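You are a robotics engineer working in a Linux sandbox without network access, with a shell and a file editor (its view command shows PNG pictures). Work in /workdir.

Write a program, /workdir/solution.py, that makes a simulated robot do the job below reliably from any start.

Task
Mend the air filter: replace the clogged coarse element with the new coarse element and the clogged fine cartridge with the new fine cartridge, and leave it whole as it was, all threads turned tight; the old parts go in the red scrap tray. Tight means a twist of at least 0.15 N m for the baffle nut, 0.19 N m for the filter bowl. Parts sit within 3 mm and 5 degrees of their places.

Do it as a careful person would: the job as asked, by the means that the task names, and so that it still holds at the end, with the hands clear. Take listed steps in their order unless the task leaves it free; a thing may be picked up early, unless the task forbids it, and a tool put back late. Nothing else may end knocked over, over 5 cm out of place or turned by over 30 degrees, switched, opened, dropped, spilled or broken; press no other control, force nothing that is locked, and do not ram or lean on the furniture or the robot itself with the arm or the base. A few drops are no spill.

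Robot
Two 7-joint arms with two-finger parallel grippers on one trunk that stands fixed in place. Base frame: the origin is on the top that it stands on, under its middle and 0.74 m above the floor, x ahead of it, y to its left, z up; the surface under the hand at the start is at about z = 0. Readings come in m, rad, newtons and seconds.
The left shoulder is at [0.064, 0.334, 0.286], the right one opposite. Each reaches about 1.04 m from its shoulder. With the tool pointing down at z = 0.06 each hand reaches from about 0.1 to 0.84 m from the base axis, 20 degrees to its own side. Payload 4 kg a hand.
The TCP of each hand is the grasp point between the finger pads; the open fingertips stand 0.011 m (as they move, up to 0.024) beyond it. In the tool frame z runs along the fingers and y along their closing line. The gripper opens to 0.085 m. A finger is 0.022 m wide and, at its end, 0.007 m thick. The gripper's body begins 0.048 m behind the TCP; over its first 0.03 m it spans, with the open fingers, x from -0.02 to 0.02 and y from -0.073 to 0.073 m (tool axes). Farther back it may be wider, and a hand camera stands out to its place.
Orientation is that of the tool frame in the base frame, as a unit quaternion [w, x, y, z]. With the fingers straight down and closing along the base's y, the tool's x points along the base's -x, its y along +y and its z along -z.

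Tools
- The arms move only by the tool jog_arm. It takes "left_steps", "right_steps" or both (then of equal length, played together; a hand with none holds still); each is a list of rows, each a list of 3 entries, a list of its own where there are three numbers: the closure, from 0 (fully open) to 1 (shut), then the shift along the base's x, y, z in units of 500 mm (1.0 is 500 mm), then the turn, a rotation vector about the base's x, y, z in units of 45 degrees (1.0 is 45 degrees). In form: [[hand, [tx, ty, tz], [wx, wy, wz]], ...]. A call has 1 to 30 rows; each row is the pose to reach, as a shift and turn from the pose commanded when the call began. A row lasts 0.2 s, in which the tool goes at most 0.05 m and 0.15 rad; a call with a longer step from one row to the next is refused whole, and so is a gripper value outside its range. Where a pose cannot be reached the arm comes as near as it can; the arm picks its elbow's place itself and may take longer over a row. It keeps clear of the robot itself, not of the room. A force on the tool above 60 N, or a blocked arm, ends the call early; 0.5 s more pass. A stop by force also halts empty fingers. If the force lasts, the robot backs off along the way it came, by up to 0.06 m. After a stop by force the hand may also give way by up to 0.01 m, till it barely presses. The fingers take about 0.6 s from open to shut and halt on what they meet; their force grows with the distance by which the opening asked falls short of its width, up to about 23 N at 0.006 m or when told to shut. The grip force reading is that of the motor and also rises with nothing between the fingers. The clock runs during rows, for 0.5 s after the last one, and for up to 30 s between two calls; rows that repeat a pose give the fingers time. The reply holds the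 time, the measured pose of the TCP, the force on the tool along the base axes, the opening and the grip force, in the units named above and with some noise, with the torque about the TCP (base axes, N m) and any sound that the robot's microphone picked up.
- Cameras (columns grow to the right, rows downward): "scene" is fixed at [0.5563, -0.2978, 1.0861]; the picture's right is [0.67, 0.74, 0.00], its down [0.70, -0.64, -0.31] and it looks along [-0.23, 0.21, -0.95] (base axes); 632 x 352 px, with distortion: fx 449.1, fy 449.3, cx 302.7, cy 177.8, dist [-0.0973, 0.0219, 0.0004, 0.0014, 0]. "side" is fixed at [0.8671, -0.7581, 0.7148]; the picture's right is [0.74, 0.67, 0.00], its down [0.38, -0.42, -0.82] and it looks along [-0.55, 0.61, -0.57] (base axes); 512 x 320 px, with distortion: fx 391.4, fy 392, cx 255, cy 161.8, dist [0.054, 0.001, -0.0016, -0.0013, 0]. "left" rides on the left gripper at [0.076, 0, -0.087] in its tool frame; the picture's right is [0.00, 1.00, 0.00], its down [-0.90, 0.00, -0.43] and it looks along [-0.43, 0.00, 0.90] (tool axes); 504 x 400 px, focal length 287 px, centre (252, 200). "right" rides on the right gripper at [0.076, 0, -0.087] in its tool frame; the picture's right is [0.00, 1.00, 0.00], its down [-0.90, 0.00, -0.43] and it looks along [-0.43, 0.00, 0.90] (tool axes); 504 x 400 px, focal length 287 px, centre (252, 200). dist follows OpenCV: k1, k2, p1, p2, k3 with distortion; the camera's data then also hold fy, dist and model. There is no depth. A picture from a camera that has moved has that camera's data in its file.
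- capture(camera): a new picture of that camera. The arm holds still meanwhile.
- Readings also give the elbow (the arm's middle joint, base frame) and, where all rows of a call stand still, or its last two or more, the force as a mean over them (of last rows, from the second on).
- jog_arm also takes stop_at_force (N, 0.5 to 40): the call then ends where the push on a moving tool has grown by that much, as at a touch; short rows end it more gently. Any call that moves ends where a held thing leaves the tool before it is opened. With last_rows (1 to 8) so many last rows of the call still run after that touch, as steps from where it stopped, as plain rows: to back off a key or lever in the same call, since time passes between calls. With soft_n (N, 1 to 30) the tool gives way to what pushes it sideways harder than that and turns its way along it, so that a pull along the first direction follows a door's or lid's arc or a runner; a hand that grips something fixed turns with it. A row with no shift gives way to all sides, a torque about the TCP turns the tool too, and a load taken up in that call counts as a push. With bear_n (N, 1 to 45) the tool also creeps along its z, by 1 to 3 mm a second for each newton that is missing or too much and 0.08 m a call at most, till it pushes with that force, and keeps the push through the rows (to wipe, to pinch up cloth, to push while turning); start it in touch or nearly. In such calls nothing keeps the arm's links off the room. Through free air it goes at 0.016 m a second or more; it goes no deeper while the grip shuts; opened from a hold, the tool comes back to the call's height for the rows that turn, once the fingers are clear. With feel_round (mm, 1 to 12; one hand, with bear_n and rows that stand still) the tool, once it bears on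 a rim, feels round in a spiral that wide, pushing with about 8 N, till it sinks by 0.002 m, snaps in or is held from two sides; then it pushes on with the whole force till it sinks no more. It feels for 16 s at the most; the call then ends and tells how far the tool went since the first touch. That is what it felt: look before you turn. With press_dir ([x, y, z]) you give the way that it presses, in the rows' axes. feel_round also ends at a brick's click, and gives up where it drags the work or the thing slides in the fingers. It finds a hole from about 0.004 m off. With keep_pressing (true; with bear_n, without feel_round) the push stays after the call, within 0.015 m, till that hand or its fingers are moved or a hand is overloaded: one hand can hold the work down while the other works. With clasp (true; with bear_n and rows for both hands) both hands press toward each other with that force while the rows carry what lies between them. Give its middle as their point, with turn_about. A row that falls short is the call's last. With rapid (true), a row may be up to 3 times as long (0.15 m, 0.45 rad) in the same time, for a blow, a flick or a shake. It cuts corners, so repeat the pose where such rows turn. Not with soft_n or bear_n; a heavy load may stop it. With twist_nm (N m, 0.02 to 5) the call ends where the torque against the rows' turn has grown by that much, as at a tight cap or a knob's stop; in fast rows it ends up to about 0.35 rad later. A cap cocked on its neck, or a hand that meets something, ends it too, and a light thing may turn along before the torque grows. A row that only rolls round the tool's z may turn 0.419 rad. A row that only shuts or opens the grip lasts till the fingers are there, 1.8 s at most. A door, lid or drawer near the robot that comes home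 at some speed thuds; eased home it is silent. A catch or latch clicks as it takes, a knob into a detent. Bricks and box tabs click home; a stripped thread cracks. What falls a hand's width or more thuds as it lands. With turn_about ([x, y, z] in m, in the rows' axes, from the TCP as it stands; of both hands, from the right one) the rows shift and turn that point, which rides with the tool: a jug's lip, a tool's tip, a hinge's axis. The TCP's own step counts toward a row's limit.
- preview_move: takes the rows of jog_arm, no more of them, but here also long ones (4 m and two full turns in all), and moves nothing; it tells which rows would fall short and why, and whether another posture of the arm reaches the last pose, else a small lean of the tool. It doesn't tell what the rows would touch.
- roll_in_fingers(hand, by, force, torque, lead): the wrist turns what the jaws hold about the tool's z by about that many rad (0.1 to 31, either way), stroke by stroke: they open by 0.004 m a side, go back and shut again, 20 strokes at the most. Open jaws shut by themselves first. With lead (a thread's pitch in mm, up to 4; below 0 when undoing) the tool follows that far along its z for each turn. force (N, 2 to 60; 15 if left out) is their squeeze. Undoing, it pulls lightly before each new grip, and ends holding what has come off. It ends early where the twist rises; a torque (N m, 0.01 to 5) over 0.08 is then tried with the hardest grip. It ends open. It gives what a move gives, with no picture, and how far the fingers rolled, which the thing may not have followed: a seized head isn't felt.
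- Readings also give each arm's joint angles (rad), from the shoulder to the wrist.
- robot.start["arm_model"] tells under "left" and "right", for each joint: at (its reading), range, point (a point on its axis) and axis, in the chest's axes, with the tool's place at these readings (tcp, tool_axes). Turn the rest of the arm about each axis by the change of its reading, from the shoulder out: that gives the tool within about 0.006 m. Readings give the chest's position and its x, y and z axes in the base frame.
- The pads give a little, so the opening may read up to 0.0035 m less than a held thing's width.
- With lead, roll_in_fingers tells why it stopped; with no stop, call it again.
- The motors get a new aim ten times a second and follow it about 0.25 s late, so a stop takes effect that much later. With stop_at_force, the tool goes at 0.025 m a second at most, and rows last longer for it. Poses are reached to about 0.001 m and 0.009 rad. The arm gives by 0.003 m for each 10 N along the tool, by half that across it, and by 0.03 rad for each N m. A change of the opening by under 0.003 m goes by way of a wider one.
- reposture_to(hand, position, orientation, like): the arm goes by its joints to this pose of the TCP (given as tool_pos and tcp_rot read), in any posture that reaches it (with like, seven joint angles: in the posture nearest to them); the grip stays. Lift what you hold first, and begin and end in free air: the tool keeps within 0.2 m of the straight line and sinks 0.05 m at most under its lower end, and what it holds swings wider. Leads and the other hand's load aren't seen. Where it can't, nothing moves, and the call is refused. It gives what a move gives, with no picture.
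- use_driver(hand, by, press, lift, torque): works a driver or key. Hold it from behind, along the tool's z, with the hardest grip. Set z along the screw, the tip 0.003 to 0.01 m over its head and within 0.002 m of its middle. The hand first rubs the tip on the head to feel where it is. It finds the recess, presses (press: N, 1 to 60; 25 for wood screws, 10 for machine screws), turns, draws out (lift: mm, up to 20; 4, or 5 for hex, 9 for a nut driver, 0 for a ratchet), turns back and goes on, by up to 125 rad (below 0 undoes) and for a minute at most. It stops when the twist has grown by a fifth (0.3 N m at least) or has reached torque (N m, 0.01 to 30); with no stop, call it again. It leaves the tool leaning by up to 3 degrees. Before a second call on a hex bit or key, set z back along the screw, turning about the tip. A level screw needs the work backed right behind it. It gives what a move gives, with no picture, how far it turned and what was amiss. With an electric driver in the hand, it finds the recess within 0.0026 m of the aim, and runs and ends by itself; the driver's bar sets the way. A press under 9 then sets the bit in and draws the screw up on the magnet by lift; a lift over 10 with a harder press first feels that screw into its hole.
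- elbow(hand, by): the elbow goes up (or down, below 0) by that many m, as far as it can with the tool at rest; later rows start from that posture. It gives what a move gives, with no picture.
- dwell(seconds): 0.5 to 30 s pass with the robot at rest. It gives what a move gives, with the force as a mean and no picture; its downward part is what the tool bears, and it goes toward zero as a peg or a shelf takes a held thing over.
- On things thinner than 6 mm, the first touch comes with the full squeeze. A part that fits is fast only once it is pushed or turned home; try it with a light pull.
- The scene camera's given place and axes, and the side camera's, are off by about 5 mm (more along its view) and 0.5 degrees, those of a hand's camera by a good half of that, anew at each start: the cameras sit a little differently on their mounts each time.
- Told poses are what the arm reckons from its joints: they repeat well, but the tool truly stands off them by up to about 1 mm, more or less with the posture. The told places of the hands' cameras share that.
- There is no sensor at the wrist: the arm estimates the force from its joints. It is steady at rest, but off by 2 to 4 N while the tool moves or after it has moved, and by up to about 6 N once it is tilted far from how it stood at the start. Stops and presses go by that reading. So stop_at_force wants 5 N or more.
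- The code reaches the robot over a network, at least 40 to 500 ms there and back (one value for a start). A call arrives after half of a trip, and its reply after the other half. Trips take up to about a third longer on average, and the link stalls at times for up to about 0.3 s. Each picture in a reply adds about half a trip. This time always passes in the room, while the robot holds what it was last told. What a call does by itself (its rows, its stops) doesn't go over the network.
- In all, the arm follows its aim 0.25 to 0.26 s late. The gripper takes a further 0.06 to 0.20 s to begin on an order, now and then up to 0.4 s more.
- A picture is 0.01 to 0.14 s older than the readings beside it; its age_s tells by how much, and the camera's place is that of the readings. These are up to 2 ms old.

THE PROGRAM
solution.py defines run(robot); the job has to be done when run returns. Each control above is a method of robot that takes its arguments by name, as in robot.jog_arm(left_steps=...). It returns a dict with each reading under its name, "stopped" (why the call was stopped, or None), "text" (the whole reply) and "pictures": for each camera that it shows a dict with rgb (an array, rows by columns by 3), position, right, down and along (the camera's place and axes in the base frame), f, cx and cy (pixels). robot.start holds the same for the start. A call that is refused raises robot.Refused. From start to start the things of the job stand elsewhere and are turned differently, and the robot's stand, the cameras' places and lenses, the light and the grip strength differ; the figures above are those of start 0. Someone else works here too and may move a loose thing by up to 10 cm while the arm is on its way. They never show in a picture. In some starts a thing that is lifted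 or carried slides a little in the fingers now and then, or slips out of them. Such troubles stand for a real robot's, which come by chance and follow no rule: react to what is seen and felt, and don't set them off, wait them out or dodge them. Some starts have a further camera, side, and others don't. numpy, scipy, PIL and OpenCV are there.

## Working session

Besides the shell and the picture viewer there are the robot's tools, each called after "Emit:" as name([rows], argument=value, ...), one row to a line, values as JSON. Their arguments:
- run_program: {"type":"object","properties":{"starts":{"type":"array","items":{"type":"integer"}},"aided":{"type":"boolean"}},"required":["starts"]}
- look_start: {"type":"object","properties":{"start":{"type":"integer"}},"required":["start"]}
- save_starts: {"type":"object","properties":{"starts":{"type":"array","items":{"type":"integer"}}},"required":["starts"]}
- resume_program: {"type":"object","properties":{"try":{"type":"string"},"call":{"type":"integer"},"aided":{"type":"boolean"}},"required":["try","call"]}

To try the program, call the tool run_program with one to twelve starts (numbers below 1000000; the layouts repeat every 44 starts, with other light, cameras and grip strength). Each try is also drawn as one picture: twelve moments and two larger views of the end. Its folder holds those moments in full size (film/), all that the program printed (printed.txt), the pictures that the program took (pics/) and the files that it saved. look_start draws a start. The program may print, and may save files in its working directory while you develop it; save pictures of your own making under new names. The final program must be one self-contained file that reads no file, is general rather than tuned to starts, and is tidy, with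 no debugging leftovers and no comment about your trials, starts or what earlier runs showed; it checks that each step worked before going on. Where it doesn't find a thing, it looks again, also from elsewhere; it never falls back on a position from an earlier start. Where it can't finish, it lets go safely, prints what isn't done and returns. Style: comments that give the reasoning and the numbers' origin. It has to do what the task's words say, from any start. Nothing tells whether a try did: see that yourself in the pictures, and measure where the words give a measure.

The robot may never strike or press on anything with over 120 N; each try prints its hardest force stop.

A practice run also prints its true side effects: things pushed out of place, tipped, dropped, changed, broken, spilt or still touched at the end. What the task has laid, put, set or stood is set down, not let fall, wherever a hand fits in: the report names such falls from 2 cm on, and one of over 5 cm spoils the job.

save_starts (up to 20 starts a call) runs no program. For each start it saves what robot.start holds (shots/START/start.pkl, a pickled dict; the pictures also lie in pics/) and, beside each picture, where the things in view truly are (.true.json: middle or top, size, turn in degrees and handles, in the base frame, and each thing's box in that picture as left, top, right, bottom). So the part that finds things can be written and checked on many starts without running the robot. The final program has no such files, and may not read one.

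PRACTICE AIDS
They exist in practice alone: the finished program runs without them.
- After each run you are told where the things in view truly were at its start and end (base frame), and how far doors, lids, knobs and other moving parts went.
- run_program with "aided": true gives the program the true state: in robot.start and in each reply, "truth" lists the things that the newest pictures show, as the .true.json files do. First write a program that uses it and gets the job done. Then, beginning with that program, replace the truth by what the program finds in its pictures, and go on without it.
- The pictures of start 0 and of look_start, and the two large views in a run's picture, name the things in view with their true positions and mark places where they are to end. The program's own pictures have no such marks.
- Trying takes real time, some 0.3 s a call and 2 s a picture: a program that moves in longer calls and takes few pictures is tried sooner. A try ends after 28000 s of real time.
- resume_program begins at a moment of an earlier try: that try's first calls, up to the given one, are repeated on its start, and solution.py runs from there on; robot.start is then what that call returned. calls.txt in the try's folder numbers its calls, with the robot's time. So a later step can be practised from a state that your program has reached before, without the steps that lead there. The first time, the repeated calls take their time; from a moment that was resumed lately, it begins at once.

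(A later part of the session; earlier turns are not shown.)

```bash
cd /workdir; cat src/d_room.py
```

```text
# ---------------------------------------------------------------------------------------- room

class Room:
    """What is known of the workplace."""

    def __init__(self):
        self.plate = self.tray = self.leaflet = self.bin = None     # poses (x, y, yaw)
        self.bin_score = 0.2                # how well the bin has been seen
        self.extent = np.zeros((2, 2))      # the bench's corners in the plate's frame
        self.cells = grid(np.arange(-0.7, 1.1, 0.02), np.arange(-1.0, 1.0, 0.02), [0])
        self.bare = np.zeros(len(self.cells), bool)     # cells that were seen to be plain bench
        self.taken = []         # places where a load has met something that was not seen
        self.coarse, self.fine = Station(-1, (0.003, 0.106)), Station(1, (0.006, 0.083))
        self.coarse_bowl = Part("coarse filter's bowl", BOWL, ("dark",), self.coarse, "filter")
        self.fine_bowl = Part("fine filter's bowl", BOWL, ("dark",), self.fine, "filter")
        self.nut = Part("baffle nut", NUT, ("blue",), self.coarse, "filter")
        self.old_element = Part("clogged element", ELEMENT, ("brown",), self.coarse, "filter")
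        self.new_element = Part("new element", ELEMENT, ("white",), self.coarse, "lost")
        self.old_cartridge = Part("clogged cartridge", CARTRIDGE, ("brown", "dark"), self.fine,
                                  "filter")
        self.new_cartridge = Part("new cartridge", CARTRIDGE, ("green", "dark"), self.fine, "lost")
        self.parts = [self.coarse_bowl, self.fine_bowl, self.nut, self.old_element,
                      self.new_element, self.old_cartridge, self.new_cartridge]

    def set_plate(self, pose):
        self.plate = pose
        for station in (self.coarse, self.fine):
            self.set_station(station, placed(pose, [station.side * STATION_OFFSET, 0, 0])[0, 0])

    def set_station(self, station, centre):
        station.centre = at_height(centre, 0)
        for part in self.parts:
            if part.station is station and part.place == "filter":
                self.seat(part)

    def seat(self, part):
        part.place, part.axis = "filter", UP
        part.foot = at_height(part.station.centre, part.kind.seat)

    def local(self, pose, points):
        return (points - at_height(pose, 0)) @ spin(pose[2])

    def within(self, pose, half, points):
        return (np.abs(self.local(pose, points)[..., :2]) < half[:2]).all(axis=-1)

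    def on_bench(self, points):
        flat = self.local(self.plate, points)[..., :2]
        return ((flat > self.extent[0] - 0.02) & (flat < self.extent[1] + 0.02)).all(axis=-1)

    def in_tray(self, point):
        return self.tray is not None and self.within(self.tray, TRAY, point)

    def allowed(self, points):
        """Those of the points at which a part may be set down."""
        circles = [(point, 0.04) for point in self.taken]
        circles += [(part.middle, 0.14) for part in self.parts if part.crowded]
        for middle, radius in circles:
            points = points[np.linalg.norm((points - middle)[:, :2], axis=1) > radius]
        return points

    def floor(self, point):
        """The height of what would carry a part that had come to rest at this point."""
        if self.within(self.plate, (0.088, 0.034), point):
            return HOUSING_TOP
        return PLATE[2] * self.within(self.plate, PLATE, point) + TRAY_FLOOR * self.in_tray(point)

    def landing(self, kind, foot, axis):
        """The foot and axis with which a part comes to rest, if it is let go at this pose."""
        middle, stands = foot + axis * kind.height / 2, abs(axis[2]) > 0.5
        sense = 1 if kind.reversible else np.sign(axis[2])
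        axis = sense * UP if stands else unit(at_height(axis, 0))
        height = self.floor(middle) + (kind.height / 2 if stands else kind.radius)
        return at_height(middle, height) - axis * kind.height / 2, axis

    def hide_leaflet(self, view):
        """Its drawings of the parts must not be taken for the parts."""
        if self.leaflet is not None:
            corners = [leaflet_face((-1.04, 1.04), (-0.02, 1.03)),
                       grid((-LEAFLET[0], LEAFLET[0]), [0.193], [0])]
            view.hide_hull(placed(self.leaflet, np.vstack(corners))[0])

    def note_bin(self, view):
        """Keeps the best sight of the parts bin. One from afar is never the best there can be."""
        limit = 0.62 if view.position[2] > 0.55 else 1.0
        seeds = view.blobs("orange", 0.06, 0.002, 0.1, 3)
        seeds = seeds[self.on_bench(seeds) & ~self.within(self.plate, PLATE + 0.08, seeds)]
        if self.bin_score < limit:
            score, pose = find_box(view, "orange", BIN, seeds)
            if score > self.bin_score:
                self.bin, self.bin_score = pose, min(score, limit)

    def note_bench(self, view):
        """Widens the known extent of the bench, and notes where it is bare."""
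        points = self.local(self.plate, bench_points(view))[:, :2]
        if len(points) > 200:
            low, high = np.percentile(points, (0.1, 99.9), axis=0)
            self.extent = np.array([np.minimum(self.extent[0], low), np.maximum(self.extent[1], high)])
        self.bare |= view.read(view.colours["bench"] * view.open, self.cells) > 0.8

    def note_clutter(self, view, point):
        """Notes what a close view shows to be other than bench, within a hand's width of a point."""
        near = np.linalg.norm((self.cells - point)[:, :2], axis=1) < 0.05
        self.bare &= ~(near & (view.read((1 - view.colours["bench"]) * view.open, self.cells) > 0.8))

    def filter_body(self):
        return [block(self.plate, (0, 0, 0), PLATE, 0.002),
                block(self.plate, (0, 0, 0), (0.088, 0.035, HOUSING_TOP), 0.003),   # housings
                block(self.plate, (0, 0, 0), (0.085, 0.05, 0.03), 0.002),           # their clamps
                block(self.plate, (0, 0, 0.035), (0.11, 0.009, 0.009), 0.003)]      # their ports

    def solids(self, skip=()):
        """All that the arms must keep clear of, but for the parts and stations in skip."""
        solids = [rod(*item) for item in MAST]
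        if self.plate is None:      # nothing is known yet, so all that is low counts as taken
            return solids + [box(np.zeros(3), (2, 2, 0.28), np.eye(3), 0)]
        # The bench stands in a corner: walls run behind the leaflet and beyond the fine filter's end.
        solids += [block(self.plate, (self.extent[1, 0] + 0.5, 0, 0), (0.5, 3, 3), 0),
                   block(self.plate, (0, self.extent[1, 1] + 0.51, 0), (3, 0.5, 3), 0)]
        solids += self.filter_body()
        if self.leaflet is not None:    # its face, its back and the hollow between them
            solids += [block(self.leaflet, LEAFLET * (0, 0.5, 0.5), (LEAFLET[0], 0.002, 0.153), 0.012,
                             -np.pi / 6),
                       block(self.leaflet, (0, 0.172, 0.13), (LEAFLET[0], 0.02, 0.133), 0.012),
                       block(self.leaflet, (0, 0.12, 0), (LEAFLET[0], 0.06, 0.09), 0.012)]
        for x, y in ((-1, 0), (1, 0), (0, -1), (0, 1)) if self.tray is not None else ():
            solids.append(block(self.tray, (TRAY - 0.003) * (x, y, 0),
                                np.where((x, y, 0), 0.003, TRAY), 0.004))
        if self.bin is not None:        # a poor fit may be off by 0.07 m, a good one by 0.015 m
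            solids.append(block(self.bin, (0, 0, 0), BIN,
                                np.interp(self.bin_score, (0.45, 0.65), (0.07, 0.015))))
        for station in (self.coarse, self.fine):
            if station not in skip:
                solids.append(drum(station.centre, UP, 0.022, 0.071, 0.002))        # the neck
                solids.append(drum(station.centre, UP, *station.pin, 0.002))
        solids += [drum(part.foot, part.axis, part.kind.radius, part.kind.height, 0.003)
                   for part in self.parts
                   if part.place in ("filter", "bench", "tray") and part not in skip
                   and not (part.place == "filter" and part.station in skip)]
        return solids


# ------------------------------------------------------------------------------------ planning

LYING = (np.pi / 2, -np.pi / 2)     # how far a part is tipped when it lies


@dataclass
class Reach:
    """A pose to work at, which the hand enters and leaves straight up and down."""
    arm: Arm
    pos: np.ndarray
    rot: np.ndarray
    lift: float             # how far above it the hand arrives
    opening: float          # of the fingers, when they are not holding
    postures: np.ndarray    # above it, and at it
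    cost: float
    turn: float = 0.0       # how far the hand may roll there

    @property
    def above(self):
        return self.pos + self.lift * UP


def in_field(pos, rot, points):
    """For each pose of a hand, which points are in its camera's picture, clear of the fingers."""
    local = (points - pos[:, None]) @ rot - CAMERA
    along, down = local @ (-0.43, 0, 0.9), local @ (-0.9, 0, -0.43)
    return (np.abs(local[..., 1]) < 0.7 * along) & (np.abs(down + 0.25 * along) < 0.3 * along)


class Planner:
    """Chooses poses that an arm can reach with room to spare."""

    def __init__(self, room, arms):
        self.room, self.arms = room, arms
        self.failed = []        # reaches that the hand did not get to, so others are better

    def other(self, arm):
        return self.arms[arm is self.arms[0]]

    def solids(self, arm, skip=()):
        """Of the other arm only the column counts here; the rest of it can make way."""
        return self.room.solids(skip) + [rod(*item) for item in column(self.other(arm).chain)]

    def furniture(self, skip=()):
        return self.room.solids(skip) + [rod(*item) for arm in self.arms for item in column(arm.chain)]

    def rate(self, arm, pos, rot, lift, on_hand, skip, slack=0.0):
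        """Postures above and at each pose, and a cost that grows as room gets short."""
        pos, chain = np.broadcast_to(pos, (len(rot), 3)), arm.chain
        low = chain.inverse(pos, rot)
        high, cost = low.copy(), np.full(len(low), np.inf)
        good = chain.usable(low)
        if good.any():
            above = pos + np.multiply.outer(lift, UP)
            high[good] = chain.inverse(above[good], rot[good], low[good])
            good &= chain.usable(high)
        if good.any():
            way = np.linspace(low[good], high[good], 4).reshape(-1, 7)
            room, height = (value.reshape(4, -1)
                            for value in arm.clearance(way, on_hand, self.solids(arm, skip)))
            clear = ((room + slack * np.array([[1], [1], [0.5], [0]]) > 0) & (height > -0.001)).all(axis=0)
            cost[good] = np.where(clear, 3 * np.maximum(1 - room.min(axis=0) / 0.025, 0) ** 2
                                  + 0.05 * high[good, 6] ** 2
                                  + 0.1 * np.abs(high[good, 6] - arm.joints[6]), np.inf)
        for reach in self.failed:
            alike = (np.linalg.norm(pos - reach.pos, axis=1) < 0.03) & (
                (rot * reach.rot).sum(axis=(1, 2)) > 1 + 2 * np.cos(0.45))
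            cost += 2 * (alike & (reach.arm is arm))
        return np.stack([high, low], axis=1), cost

    def sweep(self, arm, pos, lift, opening, skip, turns):
        """An upright reach at which the hand can roll by one of the turns, the larger the better."""
        count = 32
        rot = hand_rotation(np.arange(count) * TURN / count)
        postures, cost = self.rate(arm, pos, rot, lift, hand_balls(opening), skip)
        options = []
        for turn in turns:
            steps = round(turn / TURN * count)
            worst = np.max([np.roll(cost, -step) for step in range(min(steps, 0), max(steps, 0) + 1)],
                           axis=0) + 0.3 * cost + abs(turns[0]) - abs(turn)
            k = np.argmin(worst)
            options.append(Reach(arm, pos, rot[k], lift, opening, postures[k], worst[k],
                                 steps * TURN / count))
        best = min(options, key=lambda reach: reach.cost)
        return best if np.isfinite(best.cost) else None

    def at_filter(self, part, arm, sense):
        """The reach for taking a part off the filter (sense 1) or putting it on (sense -1)."""
        kind, station = part.kind, part.station
        # Up there a load clears the pin and the parts beneath it, and empty fingers clear the part.
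        lift = max(station.pin[1] - kind.seat, kind.height - kind.grip + 0.021) + 0.02
        turns = sense * np.array([2.75, 2.35, 1.95, 1.55, 1.0] if kind.pitch else [0.0])
        return self.sweep(arm, at_height(station.centre, kind.seat + kind.grip), lift,
                          kind.width + 0.018, (station,), turns)

    def from_above(self, part, arm, foot):
        """The reach for taking a standing part with two grips that cross."""
        kind = part.kind
        options = [self.sweep(arm, foot + kind.grip * UP, HOVER - kind.grip, kind.width + spare,
                              (part,), (1.57, -1.57, 1.0, -1.0)) for spare in (0.024, 0.014)]
        options = [reach for reach in options if reach]
        return min(options, key=lambda reach: reach.cost - 80 * reach.opening, default=None)

    def grasps(self, part, arm):
        """The best reach for each way of holding a part as it stands or lies, at each lean."""
        kind, level = part.kind, self.room.floor(part.middle)
        leans = (0, 0.3, -0.3, 0.6, -0.6, 0.8, -0.8, 1.0)
        heading = np.arctan2(part.axis[1], part.axis[0])
        # A way is the yaws that will do, and the points on the part that will do, the best first.
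        if part.lying:
            points = part.foot + np.outer((1, 0.7, 1.3), part.axis * min(kind.height / 2, 0.04))
            ways = [([heading], points), ([heading + np.pi], points)]
            if kind.height < FULL_OPENING - 0.02:   # end to end, if it has rolled against something
                ways.append(([heading - np.pi / 2, heading + np.pi / 2],
                             part.middle + np.outer((0, 0.005, -0.005), np.cross(UP, part.axis))))
        else:
            ways = [(np.arange(24) * TURN / 24, [at_height(part.foot, level + kind.grip - 0.017)])]
        body = [drum(part.foot, part.axis, kind.radius, kind.height, 0)]
        # The solids are padded. Where the part itself is, there must be room for a finger as well.
        balls = part_balls(kind, part.foot, part.axis)
        slack = np.clip(0.006 - gaps(self.furniture((part,)), balls[:, :3], balls[:, 3]).min(), 0, 0.016)
        reaches = []
        for yaws, points in ways:
            lean, yaw, which = grid(leans, yaws, range(len(points))).T
            rot, pos = hand_rotation(yaw, lean), np.array(points)[which.astype(int)]
            # The point goes 6 mm inside of the pads' ends, whose corners stay 3 mm above the floor.
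            pos[:, 2] = np.maximum(pos[:, 2], level + 0.003 + 0.006 * np.cos(lean)
                                   + 0.012 * np.abs(np.sin(lean)))
            pos -= 0.017 * rot[:, :, 2]
            best, lift, span = {}, np.maximum(HOVER - pos[:, 2], 0.07), part.span(rot[0])
            for spare in (0.022, 0.012):
                balls = hand_balls(span + spare)
                postures, cost = self.rate(arm, pos, rot, lift, balls, (part,), slack)
                palm = balls[12:, :3] @ rot.transpose(0, 2, 1) + pos[:, None]
                cost[gaps(body, palm, balls[12:, 3]).min(axis=1) < 0.002] = np.inf
                cost += 2 * np.abs(lean) + 80 * (0.022 - spare) + (span != kind.width) + (which > 0)
                for k in np.flatnonzero(np.isfinite(cost)):
                    if lean[k] not in best or cost[k] < best[lean[k]].cost:
                        best[lean[k]] = Reach(arm, pos[k], rot[k], lift[k], span + spare,
                                              postures[k], cost[k])
            reaches += best.values()
        return reaches

    def placings(self, arm, part, hold, spots, tips, lift=0.065):
        """Reaches that set a held part down on spots (point, cost), tipped so far; best first."""
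        points, costs = (np.array([spot[k] for spot in spots]) for k in (0, 1))
        kind, (foot, axis), reaches = part.kind, hold, []
        end_on = abs(axis[1]) > 0.7
        opening = (kind.height if end_on else kind.width) + 0.016
        balls = np.vstack([hand_balls(opening), part_balls(kind, foot, axis)])
        for tipped in tips if len(points) else ():
            lean = (np.arctan2(axis[0], -axis[2]) + tipped + np.pi) % TURN - np.pi
            if end_on:      # it stays level however the hand leans
                lean = 0.0 if tipped == LYING[0] else np.inf
            if abs(lean) > 1.3:
                continue
            which, yaws = grid(range(len(points)), np.arange(16) * TURN / 16).T
            which, rot = which.astype(int), hand_rotation(yaws, lean)
            middle = foot + axis * kind.height / 2
            height = kind.height / 2 * abs(np.cos(tipped)) + kind.radius * abs(np.sin(tipped))
            # The fingertips may touch down first, if that leaves the part only a few mm to fall.
            tips_below = (balls[:12, 3] - (balls[:12, :3] - middle) @ rot[0, 2]).max()
            pos = points[which] + np.clip(tips_below, height, height + 0.009) * UP - rot @ middle
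            postures, cost = self.rate(arm, pos, rot, lift, balls, (part,))
            reaches += [Reach(arm, pos[k], rot[k], lift, opening, postures[k], cost[k] + costs[which[k]])
                        for k in np.flatnonzero(np.isfinite(cost))]
        return sorted(reaches, key=lambda reach: reach.cost)

    def in_tray(self, arm, part, hold):
        """The reach that puts a held part in the tray: standing, else a little aslant, else lying."""
        offsets = grid(np.linspace(-0.057, 0.057, 7), np.linspace(-0.036, 0.036, 5), [TRAY_FLOOR])
        spots = [(point, 3 * np.linalg.norm(point - part.station.centre))
                 for point in self.room.allowed(placed(self.room.tray, offsets)[0])]
        for tips in ((0, np.pi), (0.16, -0.16), LYING):
            for reach in self.placings(arm, part, hold, spots, tips, 0.055):
                return reach
        return None

    def spots(self, part, arms):
        """Free places on the bench that these arms reach, the roomiest near its filter first."""
        room = self.room
        shape = len(np.unique(room.cells[:, 0])), -1
        # Gaps left by small things close up; a hand's width is kept from the bench's edge.
        bare = cv2.morphologyEx(room.bare.reshape(shape).astype(np.uint8), cv2.MORPH_CLOSE,
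                                np.ones((3, 3), np.uint8))
        cells = room.allowed(room.cells[cv2.erode(bare, np.ones((5, 5), np.uint8)).ravel() > 0])
        edge = room.local(room.plate, cells)[:, :2]
        edge = np.minimum(edge - room.extent[0], room.extent[1] - edge).min(axis=1)
        solids = self.furniture((part,))
        space = np.min([gaps(solids, cells + height * UP, 0) for height in (0.01, 0.06, 0.13)], axis=0)
        cost = (3 * np.linalg.norm(cells - part.station.centre, axis=1)
                + 3 * ramp(space, 0.11, 0.04) ** 2 + ramp(edge, 0.13, 0.05))
        cost[(space < 0.045) | (edge < 0.05)] = np.inf
        for arm in arms:
            out = np.linalg.norm((cells - arm.chain.points[0])[:, :2], axis=1)
            cost += ramp(out, 0.3, 0.24) + ramp(out, 0.6, 0.7) + np.where(
                (out < 0.245) | (out > 0.7), np.inf, 0)
        chosen = []
        for k in np.argsort(cost)[:np.isfinite(cost).sum()]:
            if all(np.linalg.norm(cells[k] - cells[j]) > 0.035 for j in chosen):
                chosen.append(k)
            if len(chosen) == 12:
                break
        return list(zip(cells[chosen], cost[chosen]))

    def handy_spots(self, part, giver, taker):
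        """Free places from which the taker can pick the part up from above; and dearer, others."""
        handy = []
        for point, cost in self.spots(part, [giver, taker]):
            reach = self.from_above(part, taker, point)
            handy += [(point, cost + reach.cost)] if reach else []
            if len(handy) == 4:
                break
        return handy + [(point, cost + 8) for point, cost in self.spots(part, [giver])[::2]]

    def standing(self, arm, part, hold, spots):
        return self.placings(arm, part, hold, spots, (0, np.pi) if part.kind.reversible else (0,))

    def any_grasps(self, part, taker):
        """Either arm's grasps, the best first, each with the hold that it gives."""
        grasps = sorted((reach for arm in self.arms for reach in self.grasps(part, arm)),
                        key=lambda reach: reach.cost + 1.5 * (reach.arm is not taker))
        return [(reach, part.hold(reach.pos, reach.rot)) for reach in grasps]

    def erecting(self, part, grasps, spots):
        """The one of the grasps after which a part is best stood on one of that arm's spots."""
        best, least = None, np.inf
        for reach, hold in grasps:
            # A part that is hemmed in is better moved first than grasped aslant with no room to spare.
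            if reach.cost < min(least, grasps[0][0].cost + 4):
                for place in self.standing(reach.arm, part, hold, spots[reach.arm])[:1]:
                    if reach.cost + place.cost < least:
                        best, least = reach, reach.cost + place.cost
        return best

    def aside(self, arm, part, hold, taker):
        """The reach that leaves a held part handy for the taker.

        It is stood up if the hold allows that, or else laid so that the next grasp will.
        """
        spots = {arm: self.handy_spots(part, arm, taker)}
        for reach in self.standing(arm, part, hold, spots[arm]):
            return reach
        spots[self.other(arm)] = self.handy_spots(part, self.other(arm), taker)
        options, tried = self.placings(arm, part, hold, spots[arm], LYING), []
        for reach in options:
            foot, axis = self.room.landing(part.kind, reach.pos + reach.rot @ hold[0], reach.rot @ hold[1])
            if len(tried) < 24 and not any(np.linalg.norm(foot - laid.foot) < 0.1 and axis @ laid.axis > 0.8
                                           for laid in tried):
                tried.append(replace(part, foot=foot, axis=axis))
                grasps = [grasp for grasp in self.any_grasps(tried[-1], taker) if grasp[0].cost < 3.5]
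                if self.erecting(tried[-1], grasps, spots):
                    return reach
        return next(iter(options), None)

    def shifting(self, part, taker):
        """A grasp after which a part can be left handier for the taker; standing, if possible."""
        grasps = self.any_grasps(part, taker)
        spots = {arm: self.handy_spots(part, arm, taker) for arm in {reach.arm for reach, _ in grasps}}
        return self.erecting(part, grasps, spots) or next(
            (reach for reach, hold in grasps
             if self.placings(reach.arm, part, hold, spots[reach.arm], LYING + (0,))), None)

    def for_fitting(self, part, taker):
        """A grasp, and whether it is the last: one that holds the part upright and centred."""
        reach = part.upright and self.from_above(part, taker, part.foot)
        return (reach, True) if reach and reach.cost < 4 else (self.shifting(part, taker), False)

    def for_scrapping(self, part, taker):
        """A grasp, and whether it is the last: one with which the part can go in the tray."""
        for reach, hold in self.any_grasps(part, taker)[:8]:
            if self.in_tray(reach.arm, part, hold):
                return reach, True
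        return self.shifting(part, taker), False

    def work_zone(self, arm):
        """The space that an arm is likely to need, as solids."""
        room = self.room
        points = [room.coarse.centre, room.fine.centre]
        points += [part.foot for part in room.parts if part.place == "bench"]
        points += [] if room.tray is None else [room.tray]
        shoulder = arm.chain.points[1]
        return [solid for point in points for solid in (
            rod(at_height(point, 0), at_height(point, 0.45), 0.09),
            rod(at_height(point, 0.45), at_height((shoulder + at_height(point, 0)) / 2, 0.65), 0.06))]

    def rests(self, arm, needed):
        """Postures in which an idle arm is less in the other's way than now, the best first."""
        chain, now = arm.chain, arm.joints
        bearing, out, height = grid(np.arange(24) * TURN / 24, (0.2, 0.3, 0.42), (0.34, 0.44)).T
        pos = at_height(chain.points[0], 0) + out[:, None] * spin(bearing)[:, :, 0] + np.outer(height, UP)
        joints = chain.inverse(pos, hand_rotation(bearing))
        joints = np.vstack([joints * [1, 1, 1, 1, 1, 1, 0] + [0, 0, 0, 0, 0, 0, roll]
                            for roll in (-1.6, 0, 1.6)])
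        joints = np.vstack([now, joints[chain.usable(joints)]])
        centres, radii = arm_balls(chain, joints, arm.on_hand())
        solids = self.solids(arm) + self.other(arm).solids()
        room = arm.clearance(joints, arm.on_hand(), solids)[0]
        cost = (30 * ramp(gaps(needed, centres, radii).min(axis=1), 0.06, -0.06)
                + (ramp(gaps(self.work_zone(self.other(arm)), centres, radii), 0.1, -0.1) ** 2).sum(axis=1)
                + 2 * ramp(room, 0.06, 0.02) + 0.15 * np.linalg.norm(joints - now, axis=1))
        cost[1:] += np.where(room[1:] > 0.02, 1.0, np.inf)
        joints, cost, staying = joints[cost < cost[0]], cost[cost < cost[0]], cost[0]
        if len(joints):     # one that lies beyond the mast or the other arm is hard to get to
            way = np.linspace(now, joints, 10)[2:].reshape(-1, 7)
            cost += 6 * (arm.clearance(way, arm.on_hand(), solids)[0].reshape(8, -1).min(axis=0) < 0)
        return [joints[k] for k in np.argsort(cost) if cost[k] < staying]

    def viewpoints(self, interest):
        """Reaches from which a hand camera sees most of the cells of interest, the best first."""
        cells, reaches = self.room.cells[interest > 0], []
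        bearing, out, yaw = grid(np.arange(16) * TURN / 16, (0.27, 0.4, 0.55), np.arange(6) * TURN / 6).T
        rot = hand_rotation(bearing + yaw)
        for arm in self.arms:
            pos = at_height(arm.chain.points[0], 0.3) + out[:, None] * spin(bearing)[:, :, 0]
            postures, cost = self.rate(arm, pos, rot, 0.0, arm.on_hand(), ())
            effort = 1 + 0.1 * np.linalg.norm(postures[:, 0] - arm.joints, axis=1)
            gain = in_field(pos, rot, cells) @ interest[interest > 0] / effort
            reaches += [Reach(arm, pos[k], rot[k], 0.0, arm.opening, postures[k], -gain[k])
                        for k in np.flatnonzero(cost < 1)]
        return sorted(reaches, key=lambda reach: reach.cost)

    def close_views(self, part):
        """Reaches from which a hand camera has a clear view of a part, the best first."""
        bearing, out, yaw, height, lean = grid(np.arange(8) * TURN / 8, (0.04, 0.12, 0.2),
                                               np.arange(8) * TURN / 8, (0.16, 0.25), (0, 0.5, -0.5)).T
        rot = hand_rotation(yaw, lean)
        pos = at_height(part.middle, 0) + out[:, None] * spin(bearing)[:, :, 0] + np.outer(height, UP)
        sight = pos + rot @ CAMERA - part.middle
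        effort = 10 * np.linalg.norm(sight, axis=1) + np.abs(lean)
        if not part.sure:
            effort += 4 * ramp(np.abs(unit(sight) @ part.axis), 0.6, 0.4)
        useful = np.flatnonzero(in_field(pos, rot, part.middle[None])[:, 0])
        rays = part.middle + np.linspace(0.15, 1, 18)[:, None, None] * sight[useful]
        effort[useful] += 4 * ramp(gaps(self.furniture((part,)), rays, 0).min(axis=0), 0.015, -0.005)
        reaches = []
        for arm in self.arms:
            postures, cost = self.rate(arm, pos[useful], rot[useful], 0.0, arm.on_hand(), ())
            cost += effort[useful] + 2 * np.linalg.norm(pos[useful] - arm.pos, axis=1)
            reaches += [Reach(arm, pos[useful[k]], rot[useful[k]], 0.0, arm.opening, postures[k], cost[k])
                        for k in np.flatnonzero(np.isfinite(cost))]
        return sorted(reaches, key=lambda reach: reach.cost)
```

```bash
cd /workdir; sed -n 1,340p src/e_job.py
```

```text
# ----------------------------------------------------------------------------------------- job

class Job:
    def __init__(self, robot):
        self.robot = robot
        readings = dict(robot.start)
        self.arms = [Arm(robot, side, readings) for side in ("left", "right")]
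        self.room = Room()
        self.planner = Planner(self.room, self.arms)
        self.fixed = [name for name in ("scene", "side") if name in robot.start["pictures"]]
        self.offsets = {}       # corrections to the told places of the fixed cameras

    # ---- seeing

    def view(self, camera, picture):
        view = View(picture)
        view.position += self.offsets.get(camera, 0)
        balls = [np.column_stack([np.linspace(one, other, 30), np.full(30, radius)])
                 for one, other, radius in MAST + [r for arm in self.arms for r in column(arm.chain)]]
        for arm in self.arms:
            on_hand = arm.on_hand()
            centres, radii = arm_balls(arm.chain, arm.joints, on_hand)
            centres[0, :len(on_hand)] = on_hand[:, :3] @ arm.rot.T + arm.pos
            own = np.column_stack([centres[0], radii])
            # A hand's camera sees its own fingers and load, but not what it is mounted on.
            balls.append(own[:len(on_hand)][on_hand[:, 2] > -0.08] if camera == arm.side else own)
        balls = np.vstack(balls)
        view.hide_robot(balls[:, :3], balls[:, 3])
        return view

    def capture(self, camera):
        return self.view(camera, self.robot.capture(camera=camera)["pictures"][camera])

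    def look(self, camera):
        view = self.capture(camera)
        self.room.hide_leaflet(view)
        self.room.note_bin(view)
        return view

    def survey(self):
        """Finds the filter, and then the room around it."""
        room = self.room
        views = {name: self.view(name, picture)
                 for name, picture in self.robot.start["pictures"].items()}
        for count in range(5):
            plate = find_plate(views.values())
            if plate is not None:
                room.set_plate(plate)
                return self.map_room(views)
            # The arms hide it. Drawn in high up they show more, and turned they look another way.
            for arm in self.arms:
                shoulder = at_height(arm.chain.points[1], 0.42)
                self.move_high(arm, shoulder + (0.2 + 0.05 * count, 0, 0), count * TURN / 5)
            views = {name: self.capture(name) for name in views}
        raise Setback("the filter is nowhere to be seen")

    def move_high(self, arm, pos, yaw):
        rot = hand_rotation(yaw + np.array([0, np.pi]))
        postures, cost = self.planner.rate(arm, pos, rot, 0.0, arm.on_hand(), ())
        k = np.argmin(cost)
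        if np.isfinite(cost[k]):
            self.go(arm, postures[k, 0], pos, rot[k])

    def map_room(self, views):
        """Lines the fixed cameras up with the plate, and finds all else that these views show."""
        room = self.room
        for name in self.fixed:
            fit = fit_plate(views[name], room.plate)
            if fit is not None:
                shift = at_height(room.plate - fit, 0)
                views[name].position += shift
                self.offsets[name] = self.offsets.get(name, 0) + shift
        leaflet = find_leaflet(views.values(), room.plate)
        room.leaflet = room.leaflet if leaflet is None else leaflet
        for view in views.values():
            room.hide_leaflet(view)
            room.note_bench(view)
        for view in views.values():
            room.note_bin(view)
        self.spot_tray(views.values())
        for part in (room.new_element, room.new_cartridge):
            self.spot_part(part, views.values())

    def spot_tray(self, views):
        score, tray = max((find_box(view, "red", TRAY, view.blobs("red", TRAY[2], 0.002, 0.05, 3))
                           for view in views), key=lambda result: result[0])
        if score > 0.45:
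            room = self.room
            for part in room.parts:
                if part.place == "tray":        # what is in it goes along with it
                    part.foot = part.foot + at_height(tray - room.tray, 0)
            room.tray = tray
        return score > 0.45

    def fits(self, part, view, near):
        """Yields scored poses (score, foot, axis) that a loose part may have in this view."""
        room, kind, shown = self.room, part.kind, view.sight.copy()
        for other in room.parts:
            if (other is not part and other.place in ("filter", "bench", "tray")
                    and set(other.colours) & set(part.colours)):
                balls = part_balls(other.kind, other.foot, other.axis)[:, :3]
                view.hide_hull(balls + 0.4 * (balls - other.middle))
        seeds = [seed for level in (0.0, HOUSING_TOP) for seed in part_seeds(view, part, level)
                 if abs(room.floor(seed) - level) < 0.01 and room.on_bench(seed)
                 and (part.fallen or not room.within(room.plate, PLATE, seed))]
        if near:
            seeds = [part.anchor] + [seed for seed in seeds
                                     if 0.012 < np.linalg.norm((seed - part.anchor)[:2]) < 0.14]
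        fits = list(find_part(view, part, [at_height(seed, room.floor(seed)) for seed in seeds]))
        view.sight = shown
        fixtures = room.filter_body() + [rod(*item) for arm in self.arms for item in column(arm.chain)]
        for score, foot, axis in fits:
            fit = replace(part, foot=foot, axis=axis)
            if gaps(fixtures, fit.middle, 0) < min(kind.radius, kind.height / 2) - 0.008:
                continue
            # From some sides a standing and a lying part look alike; then it stays as it was.
            score -= (0.03 if part.fallen or part.misses else 0.15) * (fit.lying != part.lying)
            score -= 0.2 * sum(np.linalg.norm(fit.middle - miss) < 0.03 for miss in part.misses)
            if part.foot is not None:   # less evidence will do where it is expected
                moved = np.linalg.norm((fit.anchor - part.anchor)[:2])
                score += near * ramp(moved, 0.045, 0.025) - 0.08 * moved
            yield score, foot, axis

    def spot_part(self, part, views, near=0.0):
        """Looks for a loose part all over the bench, or with that much trust near its last place."""
        fits = [(*fit, view) for view in views for fit in self.fits(part, view, near)]
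        score, foot, axis, view = max(fits, key=lambda fit: fit[0], default=(0, None, None, None))
        if score < 0.6:
            return False
        same = axis @ part.axis
        part.foot, part.axis = foot, axis
        if part is self.room.new_cartridge:
            sense = find_foot(view, part)
            part.sure = bool(sense or (part.sure and abs(same) > 0.8 and part.place != "lost"))
            if (sense or same) < 0:
                part.turn_over()
        part.place = "tray" if self.room.in_tray(part.middle) else "bench"
        return True

    def confirm(self, part, view):
        """Whether a close view shows the part about where it should be. If not, it is lost."""
        if not self.spot_part(part, [view], near=0.18):
            part.misses.append(part.middle)
            part.place = "lost"
        return part.place != "lost"

    def inspect(self, part):
        """Goes for a close look at a part, and for another if its ends could not be told apart."""
        for _ in range(3):
            arm = self.visit(self.planner.close_views(part))
            if arm and not self.confirm(part, self.look(arm.side)):
                return False
            if part.sure or not arm:
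                break
        part.sure = True        # a wrong guess will show once it stands
        return True

    def tour(self, around):
        """Yields ever new views: first from where the cameras are, then of what is still unseen."""
        room, cells = self.room, self.room.cells
        interest = room.on_bench(cells) / (1 + (np.linalg.norm((cells - around)[:, :2], axis=1) / 0.2) ** 2)
        interest[gaps(self.planner.solids(self.arms[0]), cells + 0.075 * UP, 0) < 0] *= 0.1
        arm, from_afar = min(self.arms, key=lambda arm: np.linalg.norm(arm.pos - around)), 0.0
        for count in range(12):
            for camera in ([arm.side] if arm else []) + (self.fixed if count % 2 == 0 else []):
                view = self.look(camera)
                yield view
                seen = view.read(view.colours["bench"] * view.open, cells)
                if camera in self.fixed:
                    from_afar = np.maximum(from_afar, seen)
                else:
                    interest *= 1 - 0.7 * seen
            arm = self.visit(self.planner.viewpoints(interest * (1 - 0.7 * from_afar)))
            if arm:
                interest[in_field(arm.pos[None], arm.rot[None], cells)[0]] *= 0.4

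    def seek(self, part):
        """Searches the bench for a part. What seems to be it from afar is checked from close by."""
        last = replace(part)
        for view in self.tour(self.room.coarse.centre if part.foot is None else part.foot):
            while self.spot_part(part, [view]):
                if self.inspect(part):
                    return
                part.foot, part.axis = last.foot, last.axis
        part.misses.clear()
        raise Setback(f"the {part.name} is nowhere to be seen")

    def seek_tray(self):
        room = self.room
        if not any(self.spot_tray([view]) for view in self.tour(room.fine.centre)):
            raise Setback("the scrap tray is nowhere to be seen")

    # ---- moving

    def go(self, arm, goal, pos, rot):
        """Takes an arm to a posture by a free way. Tells whether there was one."""
        solids = self.planner.solids(arm) + self.planner.other(arm).solids()
        on_hand = arm.on_hand()
        path = route(arm.chain, arm.joints, goal, on_hand,
                     lambda joints: np.minimum(*arm.clearance(joints, on_hand, solids)),
                     arm.part is not None)
        if path:
            arm.drive(path, pos, rot, solids)
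        return bool(path)

    def make_way(self, arm, postures):
        """Has the other arm stand clear of this one's way through the postures."""
        other = self.planner.other(arm)
        way = np.vstack([np.linspace(one, two, 4) for one, two in zip(postures, postures[1:])])
        tcp, _, points, _ = arm.chain.forward(way)
        needed = [solid for k in range(len(way)) for solid in (
            rod(points[k, 1], points[k, 3], 0.06), rod(points[k, 3], points[k, 5], 0.055),
            rod(points[k, 5], tcp[k], 0.1))]
        for goal in self.planner.rests(other, needed)[:4]:
            if self.go(other, goal, *(item[0] for item in other.chain.forward(goal)[:2])):
                return

    def travel(self, reach):
        """Brings the hand to above a reach."""
        arm = reach.arm
        if np.linalg.norm(arm.pos - reach.above) > 0.03:
            self.make_way(arm, [arm.joints, *reach.postures])
        self.planner.failed.append(reach)       # till it is proved otherwise
        if not self.go(arm, reach.postures[0], reach.above, reach.rot):
            raise Setback(f"the {arm.side} arm has no free way to {reach.above.round(2)}")
        self.planner.failed.pop()

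    def visit(self, reaches):
        """Goes to one of the first of these reaches, and tells with which arm."""
        for reach in reaches[:20:4]:
            with suppress(Setback):
                self.travel(reach)
                return reach.arm
        return None

    def approach(self, reach):
        """Brings the empty hand to above a reach, with the fingers set for it."""
        if abs(reach.arm.opening - reach.opening) > 0.003:
            reach.arm.open(reach.opening)
        self.travel(reach)

    def descend(self, reach):
        arm = reach.arm
        if arm.probe(reach.pos[2], 10) and arm.probe(reach.pos[2], 10):
            self.planner.failed.append(reach)
            raise Setback(f"something is under the {arm.side} hand at {arm.pos.round(3)}")
        if not arm.arrive():
            arm.glide(reach.pos, reach.rot)

    def lower(self, arm, height):
        """Lowers the load till it touches, and tells how far above the expected height that is.

        An early stop may be the force reading's own error, so it is tried once more, harder.
        """
        for force in (6, 9):
            if not arm.probe(height - 0.012, force):
                raise Setback(f"nothing bears the {arm.part.name} where it should")
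            if arm.pos[2] < height + 0.002:
                break
        return arm.pos[2] - height

    def let_go(self, reach):
        reach.arm.open(reach.opening)
        reach.arm.glide(at_height(reach.arm.pos, reach.above[2]))

    # ---- loose parts

    def look_around(self, reach, skip=None):
        """Looks down from above a reach, since what is near it may have been moved meanwhile."""
        view = self.look(reach.arm.side)
        for part in self.room.parts:
            if (part is not skip and part.place in ("bench", "tray") and view.misses(part)
                    and np.linalg.norm((part.foot - reach.pos)[:2]) < 0.2):
                self.spot_part(part, [view])
        return view

    def set_down(self, arm, plan):
        """Sets the load down where the plan has it after a look from above."""
        room, part, looked_from = self.room, arm.part, None
        for _ in range(6):
            reach = plan()
            if not reach:
                break
            self.travel(reach)
            if looked_from is not None and np.linalg.norm(reach.pos - looked_from) < 0.05:
                return self.touch_down(reach)
            looked_from, view = reach.pos, self.look_around(reach)
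            if room.in_tray(reach.pos):
                self.check_tray(view)
            else:
                room.note_clutter(view, arm.foot)
        raise Setback(f"there is no place for the {part.name}")

    def check_tray(self, view):
        if not (self.spot_tray([view]) or self.spot_tray([self.look(name) for name in self.fixed])):
            self.room.tray = None
            raise Setback("the scrap tray has gone")

    def touch_down(self, reach):
        room, arm, part = self.room, reach.arm, reach.arm.part
        if self.lower(arm, reach.pos[2]) > MOST_SLIDE:
            room.taken.append(arm.foot)
            raise Setback(f"something is under the {part.name}")
        part.foot, part.axis = room.landing(part.kind, arm.foot, arm.rot @ arm.hold[1])
        part.place = "tray" if room.in_tray(part.middle) else "bench"
        self.let_go(reach)

    def put_aside(self, arm, taker=None):
        part = arm.part
        self.set_down(arm, lambda: self.planner.aside(arm, part, arm.hold, taker or part.station.arm))

    def grasp(self, part, reach):
        """Takes a part and lifts it.

        A grip centres a standing part only along the closing line, so if the hand can roll there, a
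        second grip follows across the first; after it the part's axis is the tool's.
        """
        arm = reach.arm
        self.descend(reach)
        try:
            arm.shut(part)
        except Setback:
            part.misses.append(part.middle)
            raise
        if reach.turn:
            for sense in (1,) if abs(reach.turn) > 1.4 else (1, -1, 1):
                arm.regrip(part, reach.pos, sense * reach.turn)
            part.foot = at_height(arm.pos, part.foot[2])
        arm.carry(part)
        arm.glide(reach.pos + 0.06 * UP)

    def make_room(self, part):
        """Moves the nearest loose neighbour away from a part. Tells whether there was one."""
        room, shifting = self.room, self.planner.shifting
        away = {other: np.linalg.norm((other.middle - part.middle)[:2])
                for other in room.parts if other is not part and other.place == "bench"}
        for other in sorted(away, key=away.get):
            if away[other] < 0.14 and shifting(other, other.station.arm):
                part.crowded = True
```

```bash
cd /workdir; sed -n 341,661p src/e_job.py
```

```text
                self.put_aside(self.fetch(other, lambda *job: (shifting(*job), True), other.station.arm))
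                return True
        return False

    def fetch(self, part, plan, taker):
        """Gets a loose part into a hand as the plan wants it, if need be after moving it first."""
        looks = []      # the reaches that were planned when it was seen from close by
        for _ in range(24):
            if part.lying and not part.sure:
                self.inspect(part)
            if part.place == "lost":
                self.seek(part)
            reach, last = plan(part, taker)
            if not reach and self.make_room(part):
                continue
            if not reach:
                part.place = "lost"     # it may not be just where it is thought to be
                raise Setback(f"no hand can get at the {part.name}")
            self.approach(reach)
            # It may have been moved at any time, so the hand looks once more when it has got there.
            if len(looks) > 2 or (looks and looks[-1].arm is reach.arm
                                  and np.linalg.norm(looks[-1].pos - reach.pos) < 0.03):
                self.grasp(part, reach)
                if last:
                    return reach.arm
                self.put_aside(reach.arm, taker)
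                looks = []
            else:
                view = self.look_around(reach, part)
                there = self.confirm(part, view) if view.shows(part) else self.inspect(part)
                looks = looks + [reach] if there else []
        raise Setback(f"the {part.name} could not be picked up")

    # ---- the filter

    def at_filter(self, part, sense):
        reach = self.planner.at_filter(part, part.station.arm, sense)
        if not reach:
            raise Setback(f"there is no room to work at the {part.name}")
        return reach

    def choose_arms(self):
        """Each filter gets the arm that has most room at it; one arm for both saves making way."""
        room, costs = self.room, {}
        for arm, bowl in itertools.product(self.arms, (room.coarse_bowl, room.fine_bowl)):
            reach = self.planner.at_filter(bowl, arm, 1)
            out = np.linalg.norm((bowl.foot - arm.chain.points[0])[:2])
            costs[arm, bowl.station] = (reach.cost if reach else 99) + 2 * ramp(out, 0.3, 0.22) + out
        room.coarse.arm, room.fine.arm = min(
            itertools.product(self.arms, repeat=2),
            key=lambda pair: (costs[pair[0], room.coarse] + costs[pair[1], room.fine]
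                              + 5 * (pair[0] is not pair[1])))

    def prepare(self):
        """Sees everything that the job needs before the filter is opened."""
        room = self.room
        if room.plate is None:
            self.survey()
        for _ in range(3):
            self.choose_arms()
            reach = self.at_filter(room.coarse_bowl, 1)
            self.approach(reach)
            views = {name: self.capture(name) for name in self.fixed + [reach.arm.side]}
            close = views[reach.arm.side]
            plate, axis = fit_plate(close, room.plate), find_plug(close, room.coarse.centre)
            if axis is None:
                room.plate = None
                self.planner.failed.append(reach)
                raise Setback("the filter does not show from close by")
            # From here the plate's ends are hidden, so it gives only the direction.
            yaw = (room.plate if plate is None else plate)[2]
            plate = axis + spin(yaw) @ (STATION_OFFSET, 0, yaw)
            swapped = nut_vote(close, plate) < -0.1
            if swapped:
                room.extent = -room.extent[::-1]
            room.set_plate(plate + [0, 0, np.pi * swapped])
            self.map_room(views)
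            if not swapped:
                break
        if room.tray is None:
            self.seek_tray()
        for part in (room.new_element, room.new_cartridge):
            if part.place == "lost":
                self.seek(part)

    def feel_axis(self, part, reach):
        """Finds a filter's axis by touch: a grip on a fixed part draws the hand onto its middle.

        One grip tells the place along its closing line, so two that cross tell all of it.
        """
        room, arm, station = self.room, reach.arm, part.station
        lines, places = [arm.rot[:2, 1]], [arm.rot[:2, 1] @ arm.pos[:2]]
        for sense in (1, -1) * 3:
            arm.regrip(part, reach.pos, sense * min(reach.turn, np.pi / 2))
            lines, places = [lines[-1], arm.rot[:2, 1]], [places[-1], arm.rot[:2, 1] @ arm.pos[:2]]
            before, reach.pos = reach.pos, at_height(np.linalg.solve(lines, places), reach.pos[2])
            if sense < 0 and np.linalg.norm(reach.pos - before) < 0.001:
                break
        if not room.coarse.felt:    # the whole plate was seen off by as much
            room.set_plate(room.plate + at_height(reach.pos - station.centre, 0))
        room.set_station(station, reach.pos)
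        station.felt = True

    def unscrew(self, part, reach):
        """Turns stroke by stroke till the part follows a light pull."""
        arm, kind = reach.arm, part.kind
        lead = kind.pitch * reach.turn / TURN
        pos, rows = reach.pos + np.clip(part.rise, 0, kind.travel) * UP, []
        for _ in range(int(1.5 * kind.travel / lead) + 2):
            part.rise += lead
            end = reach.pos + np.clip(part.rise, 0, kind.travel) * UP
            rows += arm.rolling(pos, reach.rot, reach.turn, end[2] - pos[2])
            # Pulled 3 mm, the arm gives and the part feels 10 N if the thread still holds.
            arm.send(rows + [(1.0, end + 0.003 * UP, rows[-1][2])] * 2)
            arm.check_grip(part)
            if arm.pos[2] > end[2] + 0.0016:
                return
            pos, rows = end, arm.regripping(kind, end, -reach.turn)
        raise Setback(f"the {part.name} does not come off its thread")

    def take_off(self, part):
        """Takes a part off the filter and lifts it clear."""
        reach, kind, station = self.at_filter(part, 1), part.kind, part.station
        arm = reach.arm
        self.approach(reach)
        try:
            self.descend(replace(reach, pos=reach.pos + np.clip(part.rise, 0, kind.travel) * UP))
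            arm.shut(part)
        except Setback:
            if part.fallen:
                part.place = "lost"
            elif not self.room.coarse.felt:
                self.room.plate = None
            raise
        part.fallen = False
        if not station.felt:
            self.feel_axis(part, reach)
        if kind.pitch:
            self.unscrew(part, reach)
        part.foot = arm.pos - kind.grip * UP
        arm.carry(part)
        if arm.probe(reach.above[2], 20) and arm.probe(reach.above[2], 20):
            arm.part = None
            self.room.seat(part)
            raise Setback(f"the {part.name} is stuck")
        arm.arrive()
        return arm

    def insert(self, part, reach):
        """Lowers a held part onto its stud, spigot or neck, and feels round if it sits on the rim."""
        arm, kind = reach.arm, part.kind
        self.travel(reach)
        home = kind.seat + kind.travel + arm.pos[2] - arm.foot[2]
        self.lower(arm, home)
        for feeling in (False, True):
            if feeling:
                arm.press(10, feel_round=5)
            if arm.pos[2] < home + MOST_SLIDE and (not kind.pitch or self.start_thread(part, reach)):
                return
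        raise Setback(f"the {part.name} does not go onto its place")

    def start_thread(self, part, reach):
        """Makes the first stroke, slowly and with a light push, and tells if the thread has taken."""
        arm, kind = reach.arm, part.kind
        centre, (pos, rot) = part.station.centre, (arm.pos - 0.0015 * UP, arm.aim[1])
        lead = kind.pitch * reach.turn / TURN
        arm.send([(1.0, centre + spin(share * reach.turn) @ (pos - centre) + share * lead * UP,
                   spin(share * reach.turn) @ rot) for share in np.linspace(0, 1, 22)])
        height, (pos, rot) = arm.pos[2], arm.aim
        arm.send([(1.0, at_height(pos, height + 0.003), rot)] * 2)
        if arm.pos[2] > height + 0.0016:
            arm.send(arm.rolling(*arm.aim, -reach.turn))
            return False
        arm.send([(1.0, at_height(pos, height), rot)])
        part.rise = kind.travel + lead
        return True

    def tighten(self, part, reach, twist):
        """Tells whether the part stands this twist. The hand ends open."""
        arm, angle = reach.arm, min(0.7, abs(reach.turn) / 2)
        arm.regrip(part, reach.pos + max(part.rise, 0) * UP, arm.roll_to(spin(reach.turn / 2) @ reach.rot))
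        tight = arm.call("roll_in_fingers", "rose to the torque", hand=arm.side, by=angle, force=60,
                         torque=twist)
        arm.open(part.kind.width + 0.01)
        part.rise -= 0 if tight else part.kind.pitch * angle / TURN
        return tight

    def screw_home(self, part, reach):
        """Turns stroke by stroke till the twist rises, then tightens."""
        arm, kind = reach.arm, part.kind
        lead = kind.pitch * reach.turn / TURN
        # The first grip may be one in which the part has slid, so the fingers open where they are.
        arm.open(kind.width + 0.01)
        while part.rise > -0.25 * kind.travel:
            pos = reach.pos + max(part.rise, 0) * UP
            arm.regrip(part, pos, arm.roll_to(reach.rot))
            stopped = arm.send(arm.rolling(pos, arm.aim[1], reach.turn, max(lead, -max(part.rise, 0))),
                               "torque grew", twist_nm=0.25)
            part.rise -= kind.pitch * arm.roll_to(reach.rot) / TURN
            if (stopped or part.rise < 0) and self.tighten(part, reach, kind.twists[0]):
                break
        else:       # it must be home by now, so the fingers are too weak for the twist aimed at
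            if not any(self.tighten(part, reach, twist) for twist in kind.twists[1:]):
                raise Setback(f"the {part.name} does not get tight")
        if part.rise > 0.35 * kind.travel:
            raise Setback(f"the {part.name} jammed before it was home")

    # ---- the steps

    def remove(self, part):
        """Takes a part off and stands it on the bench."""
        if self.room.plate is None:
            self.prepare()
        if part.place == "filter":
            self.put_aside(self.take_off(part))
        elif part.place == "lost":
            self.seek(part)

    def scrap(self, part):
        """Takes a clogged part off and puts it in the tray, with the other arm if it is too far."""
        planner = self.planner
        taker = min(self.arms, key=lambda arm: abs(
            np.linalg.norm((self.room.tray - arm.chain.points[0])[:2]) - 0.45))
        arm = self.take_off(part) if part.place == "filter" else None
        if arm and not planner.in_tray(arm, part, arm.hold):
            self.put_aside(arm, taker)
        if part.place == "lost":
            self.seek(part)
        if part.place == "tray" and not planner.any_grasps(part, taker):
            return      # it has fallen in, and the fingers do not fit in beside it
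        if part.place != "hand":
            arm = self.fetch(part, planner.for_scrapping, taker)
        self.set_down(arm, lambda: planner.in_tray(arm, part, arm.hold))
        self.spot_part(part, [self.look(arm.side)], near=0.18)
        if part.place != "tray":
            raise Setback(f"the {part.name} is not in the tray")

    def fit(self, part):
        """Puts a part on the filter and turns it tight. What a setback left there comes off first."""
        arm, kind = part.station.arm, part.kind
        if part.place == "filter":
            self.take_off(part)
        else:
            self.fetch(part, self.planner.for_fitting, arm)
        reach = self.at_filter(part, -1)
        self.insert(part, reach)
        if not kind.pitch:
            arm.press(15)
        arm.part = None
        self.room.seat(part)
        if kind.pitch:
            self.screw_home(part, reach)
        self.let_go(reach)

    def recover(self):
        """After a setback: hands up, loads on the bench, and nothing taken for granted."""
        for arm in self.arms:
            part = arm.part
            if arm.lost_load:
                arm.part, part.place, part.foot, part.fallen = None, "lost", arm.foot, True
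                if np.linalg.norm((part.foot - part.station.centre)[:2]) < 0.01:
                    self.room.seat(part)        # it has most likely fallen straight onto its place
                self.robot.dwell(seconds=2)     # it may roll for a while
            if not arm.part and arm.closure == 1:
                arm.open(max(arm.opening + 0.016, 0.05))
            if arm.pos[2] < 0.2:
                arm.rise(min(arm.pos[2] + 0.09, 0.21))
            if arm.part:
                self.put_aside(arm)
        if self.room.plate is not None and self.room.tray is None:
            self.seek_tray()

    def withdraw(self):
        """Takes the hands well clear of everything."""
        with suppress(Setback):
            self.recover()
        for arm in self.arms:
            if arm.part:    # there is no good place for it, so it goes onto whatever is below
                arm.probe(arm.pos[2] - arm.foot[2], 8)
                arm.open(arm.opening + 0.016)
                arm.rise(arm.pos[2] + 0.09)
            if arm.pos[2] < 0.29:
                self.move_high(arm, at_height(arm.pos, 0.3), np.arctan2(-arm.rot[0, 1], arm.rot[1, 1]))

    def attempt(self, step, *arguments):
        """Runs a step till it works, eight times at the most."""
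        for count in range(8):
            try:
                if count:
                    self.recover()
                step(*arguments)
                return True
            except Setback as setback:
                print(f"Setback: {setback}")
        return False

    def run(self):
        room = self.room
        # Assembly follows the leaflet: element, nut, cartridge, bowls.
        steps = [("find the filter, the tray and the new parts", self.prepare),
                 ("take off the coarse filter's bowl", self.remove, room.coarse_bowl),
                 ("take off the baffle nut", self.remove, room.nut),
                 ("put the clogged element in the tray", self.scrap, room.old_element),
                 ("fit the new element", self.fit, room.new_element),
                 ("tighten the baffle nut", self.fit, room.nut),
                 ("take off the fine filter's bowl", self.remove, room.fine_bowl),
                 ("put the clogged cartridge in the tray", self.scrap, room.old_cartridge),
                 ("fit the new cartridge", self.fit, room.new_cartridge),
                 ("tighten the fine filter's bowl", self.fit, room.fine_bowl),
                 ("tighten the coarse filter's bowl", self.fit, room.coarse_bowl)]
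        while steps and self.attempt(*steps[0][1:]):
            steps.pop(0)
        self.attempt(self.withdraw)
        if steps:
            print("Not done: " + "; ".join(step[0] for step in steps) + ".")
        else:
            print("Both inserts are replaced, all threads are tight, the old parts are in the tray.")


def run(robot):
    Job(robot).run()
```

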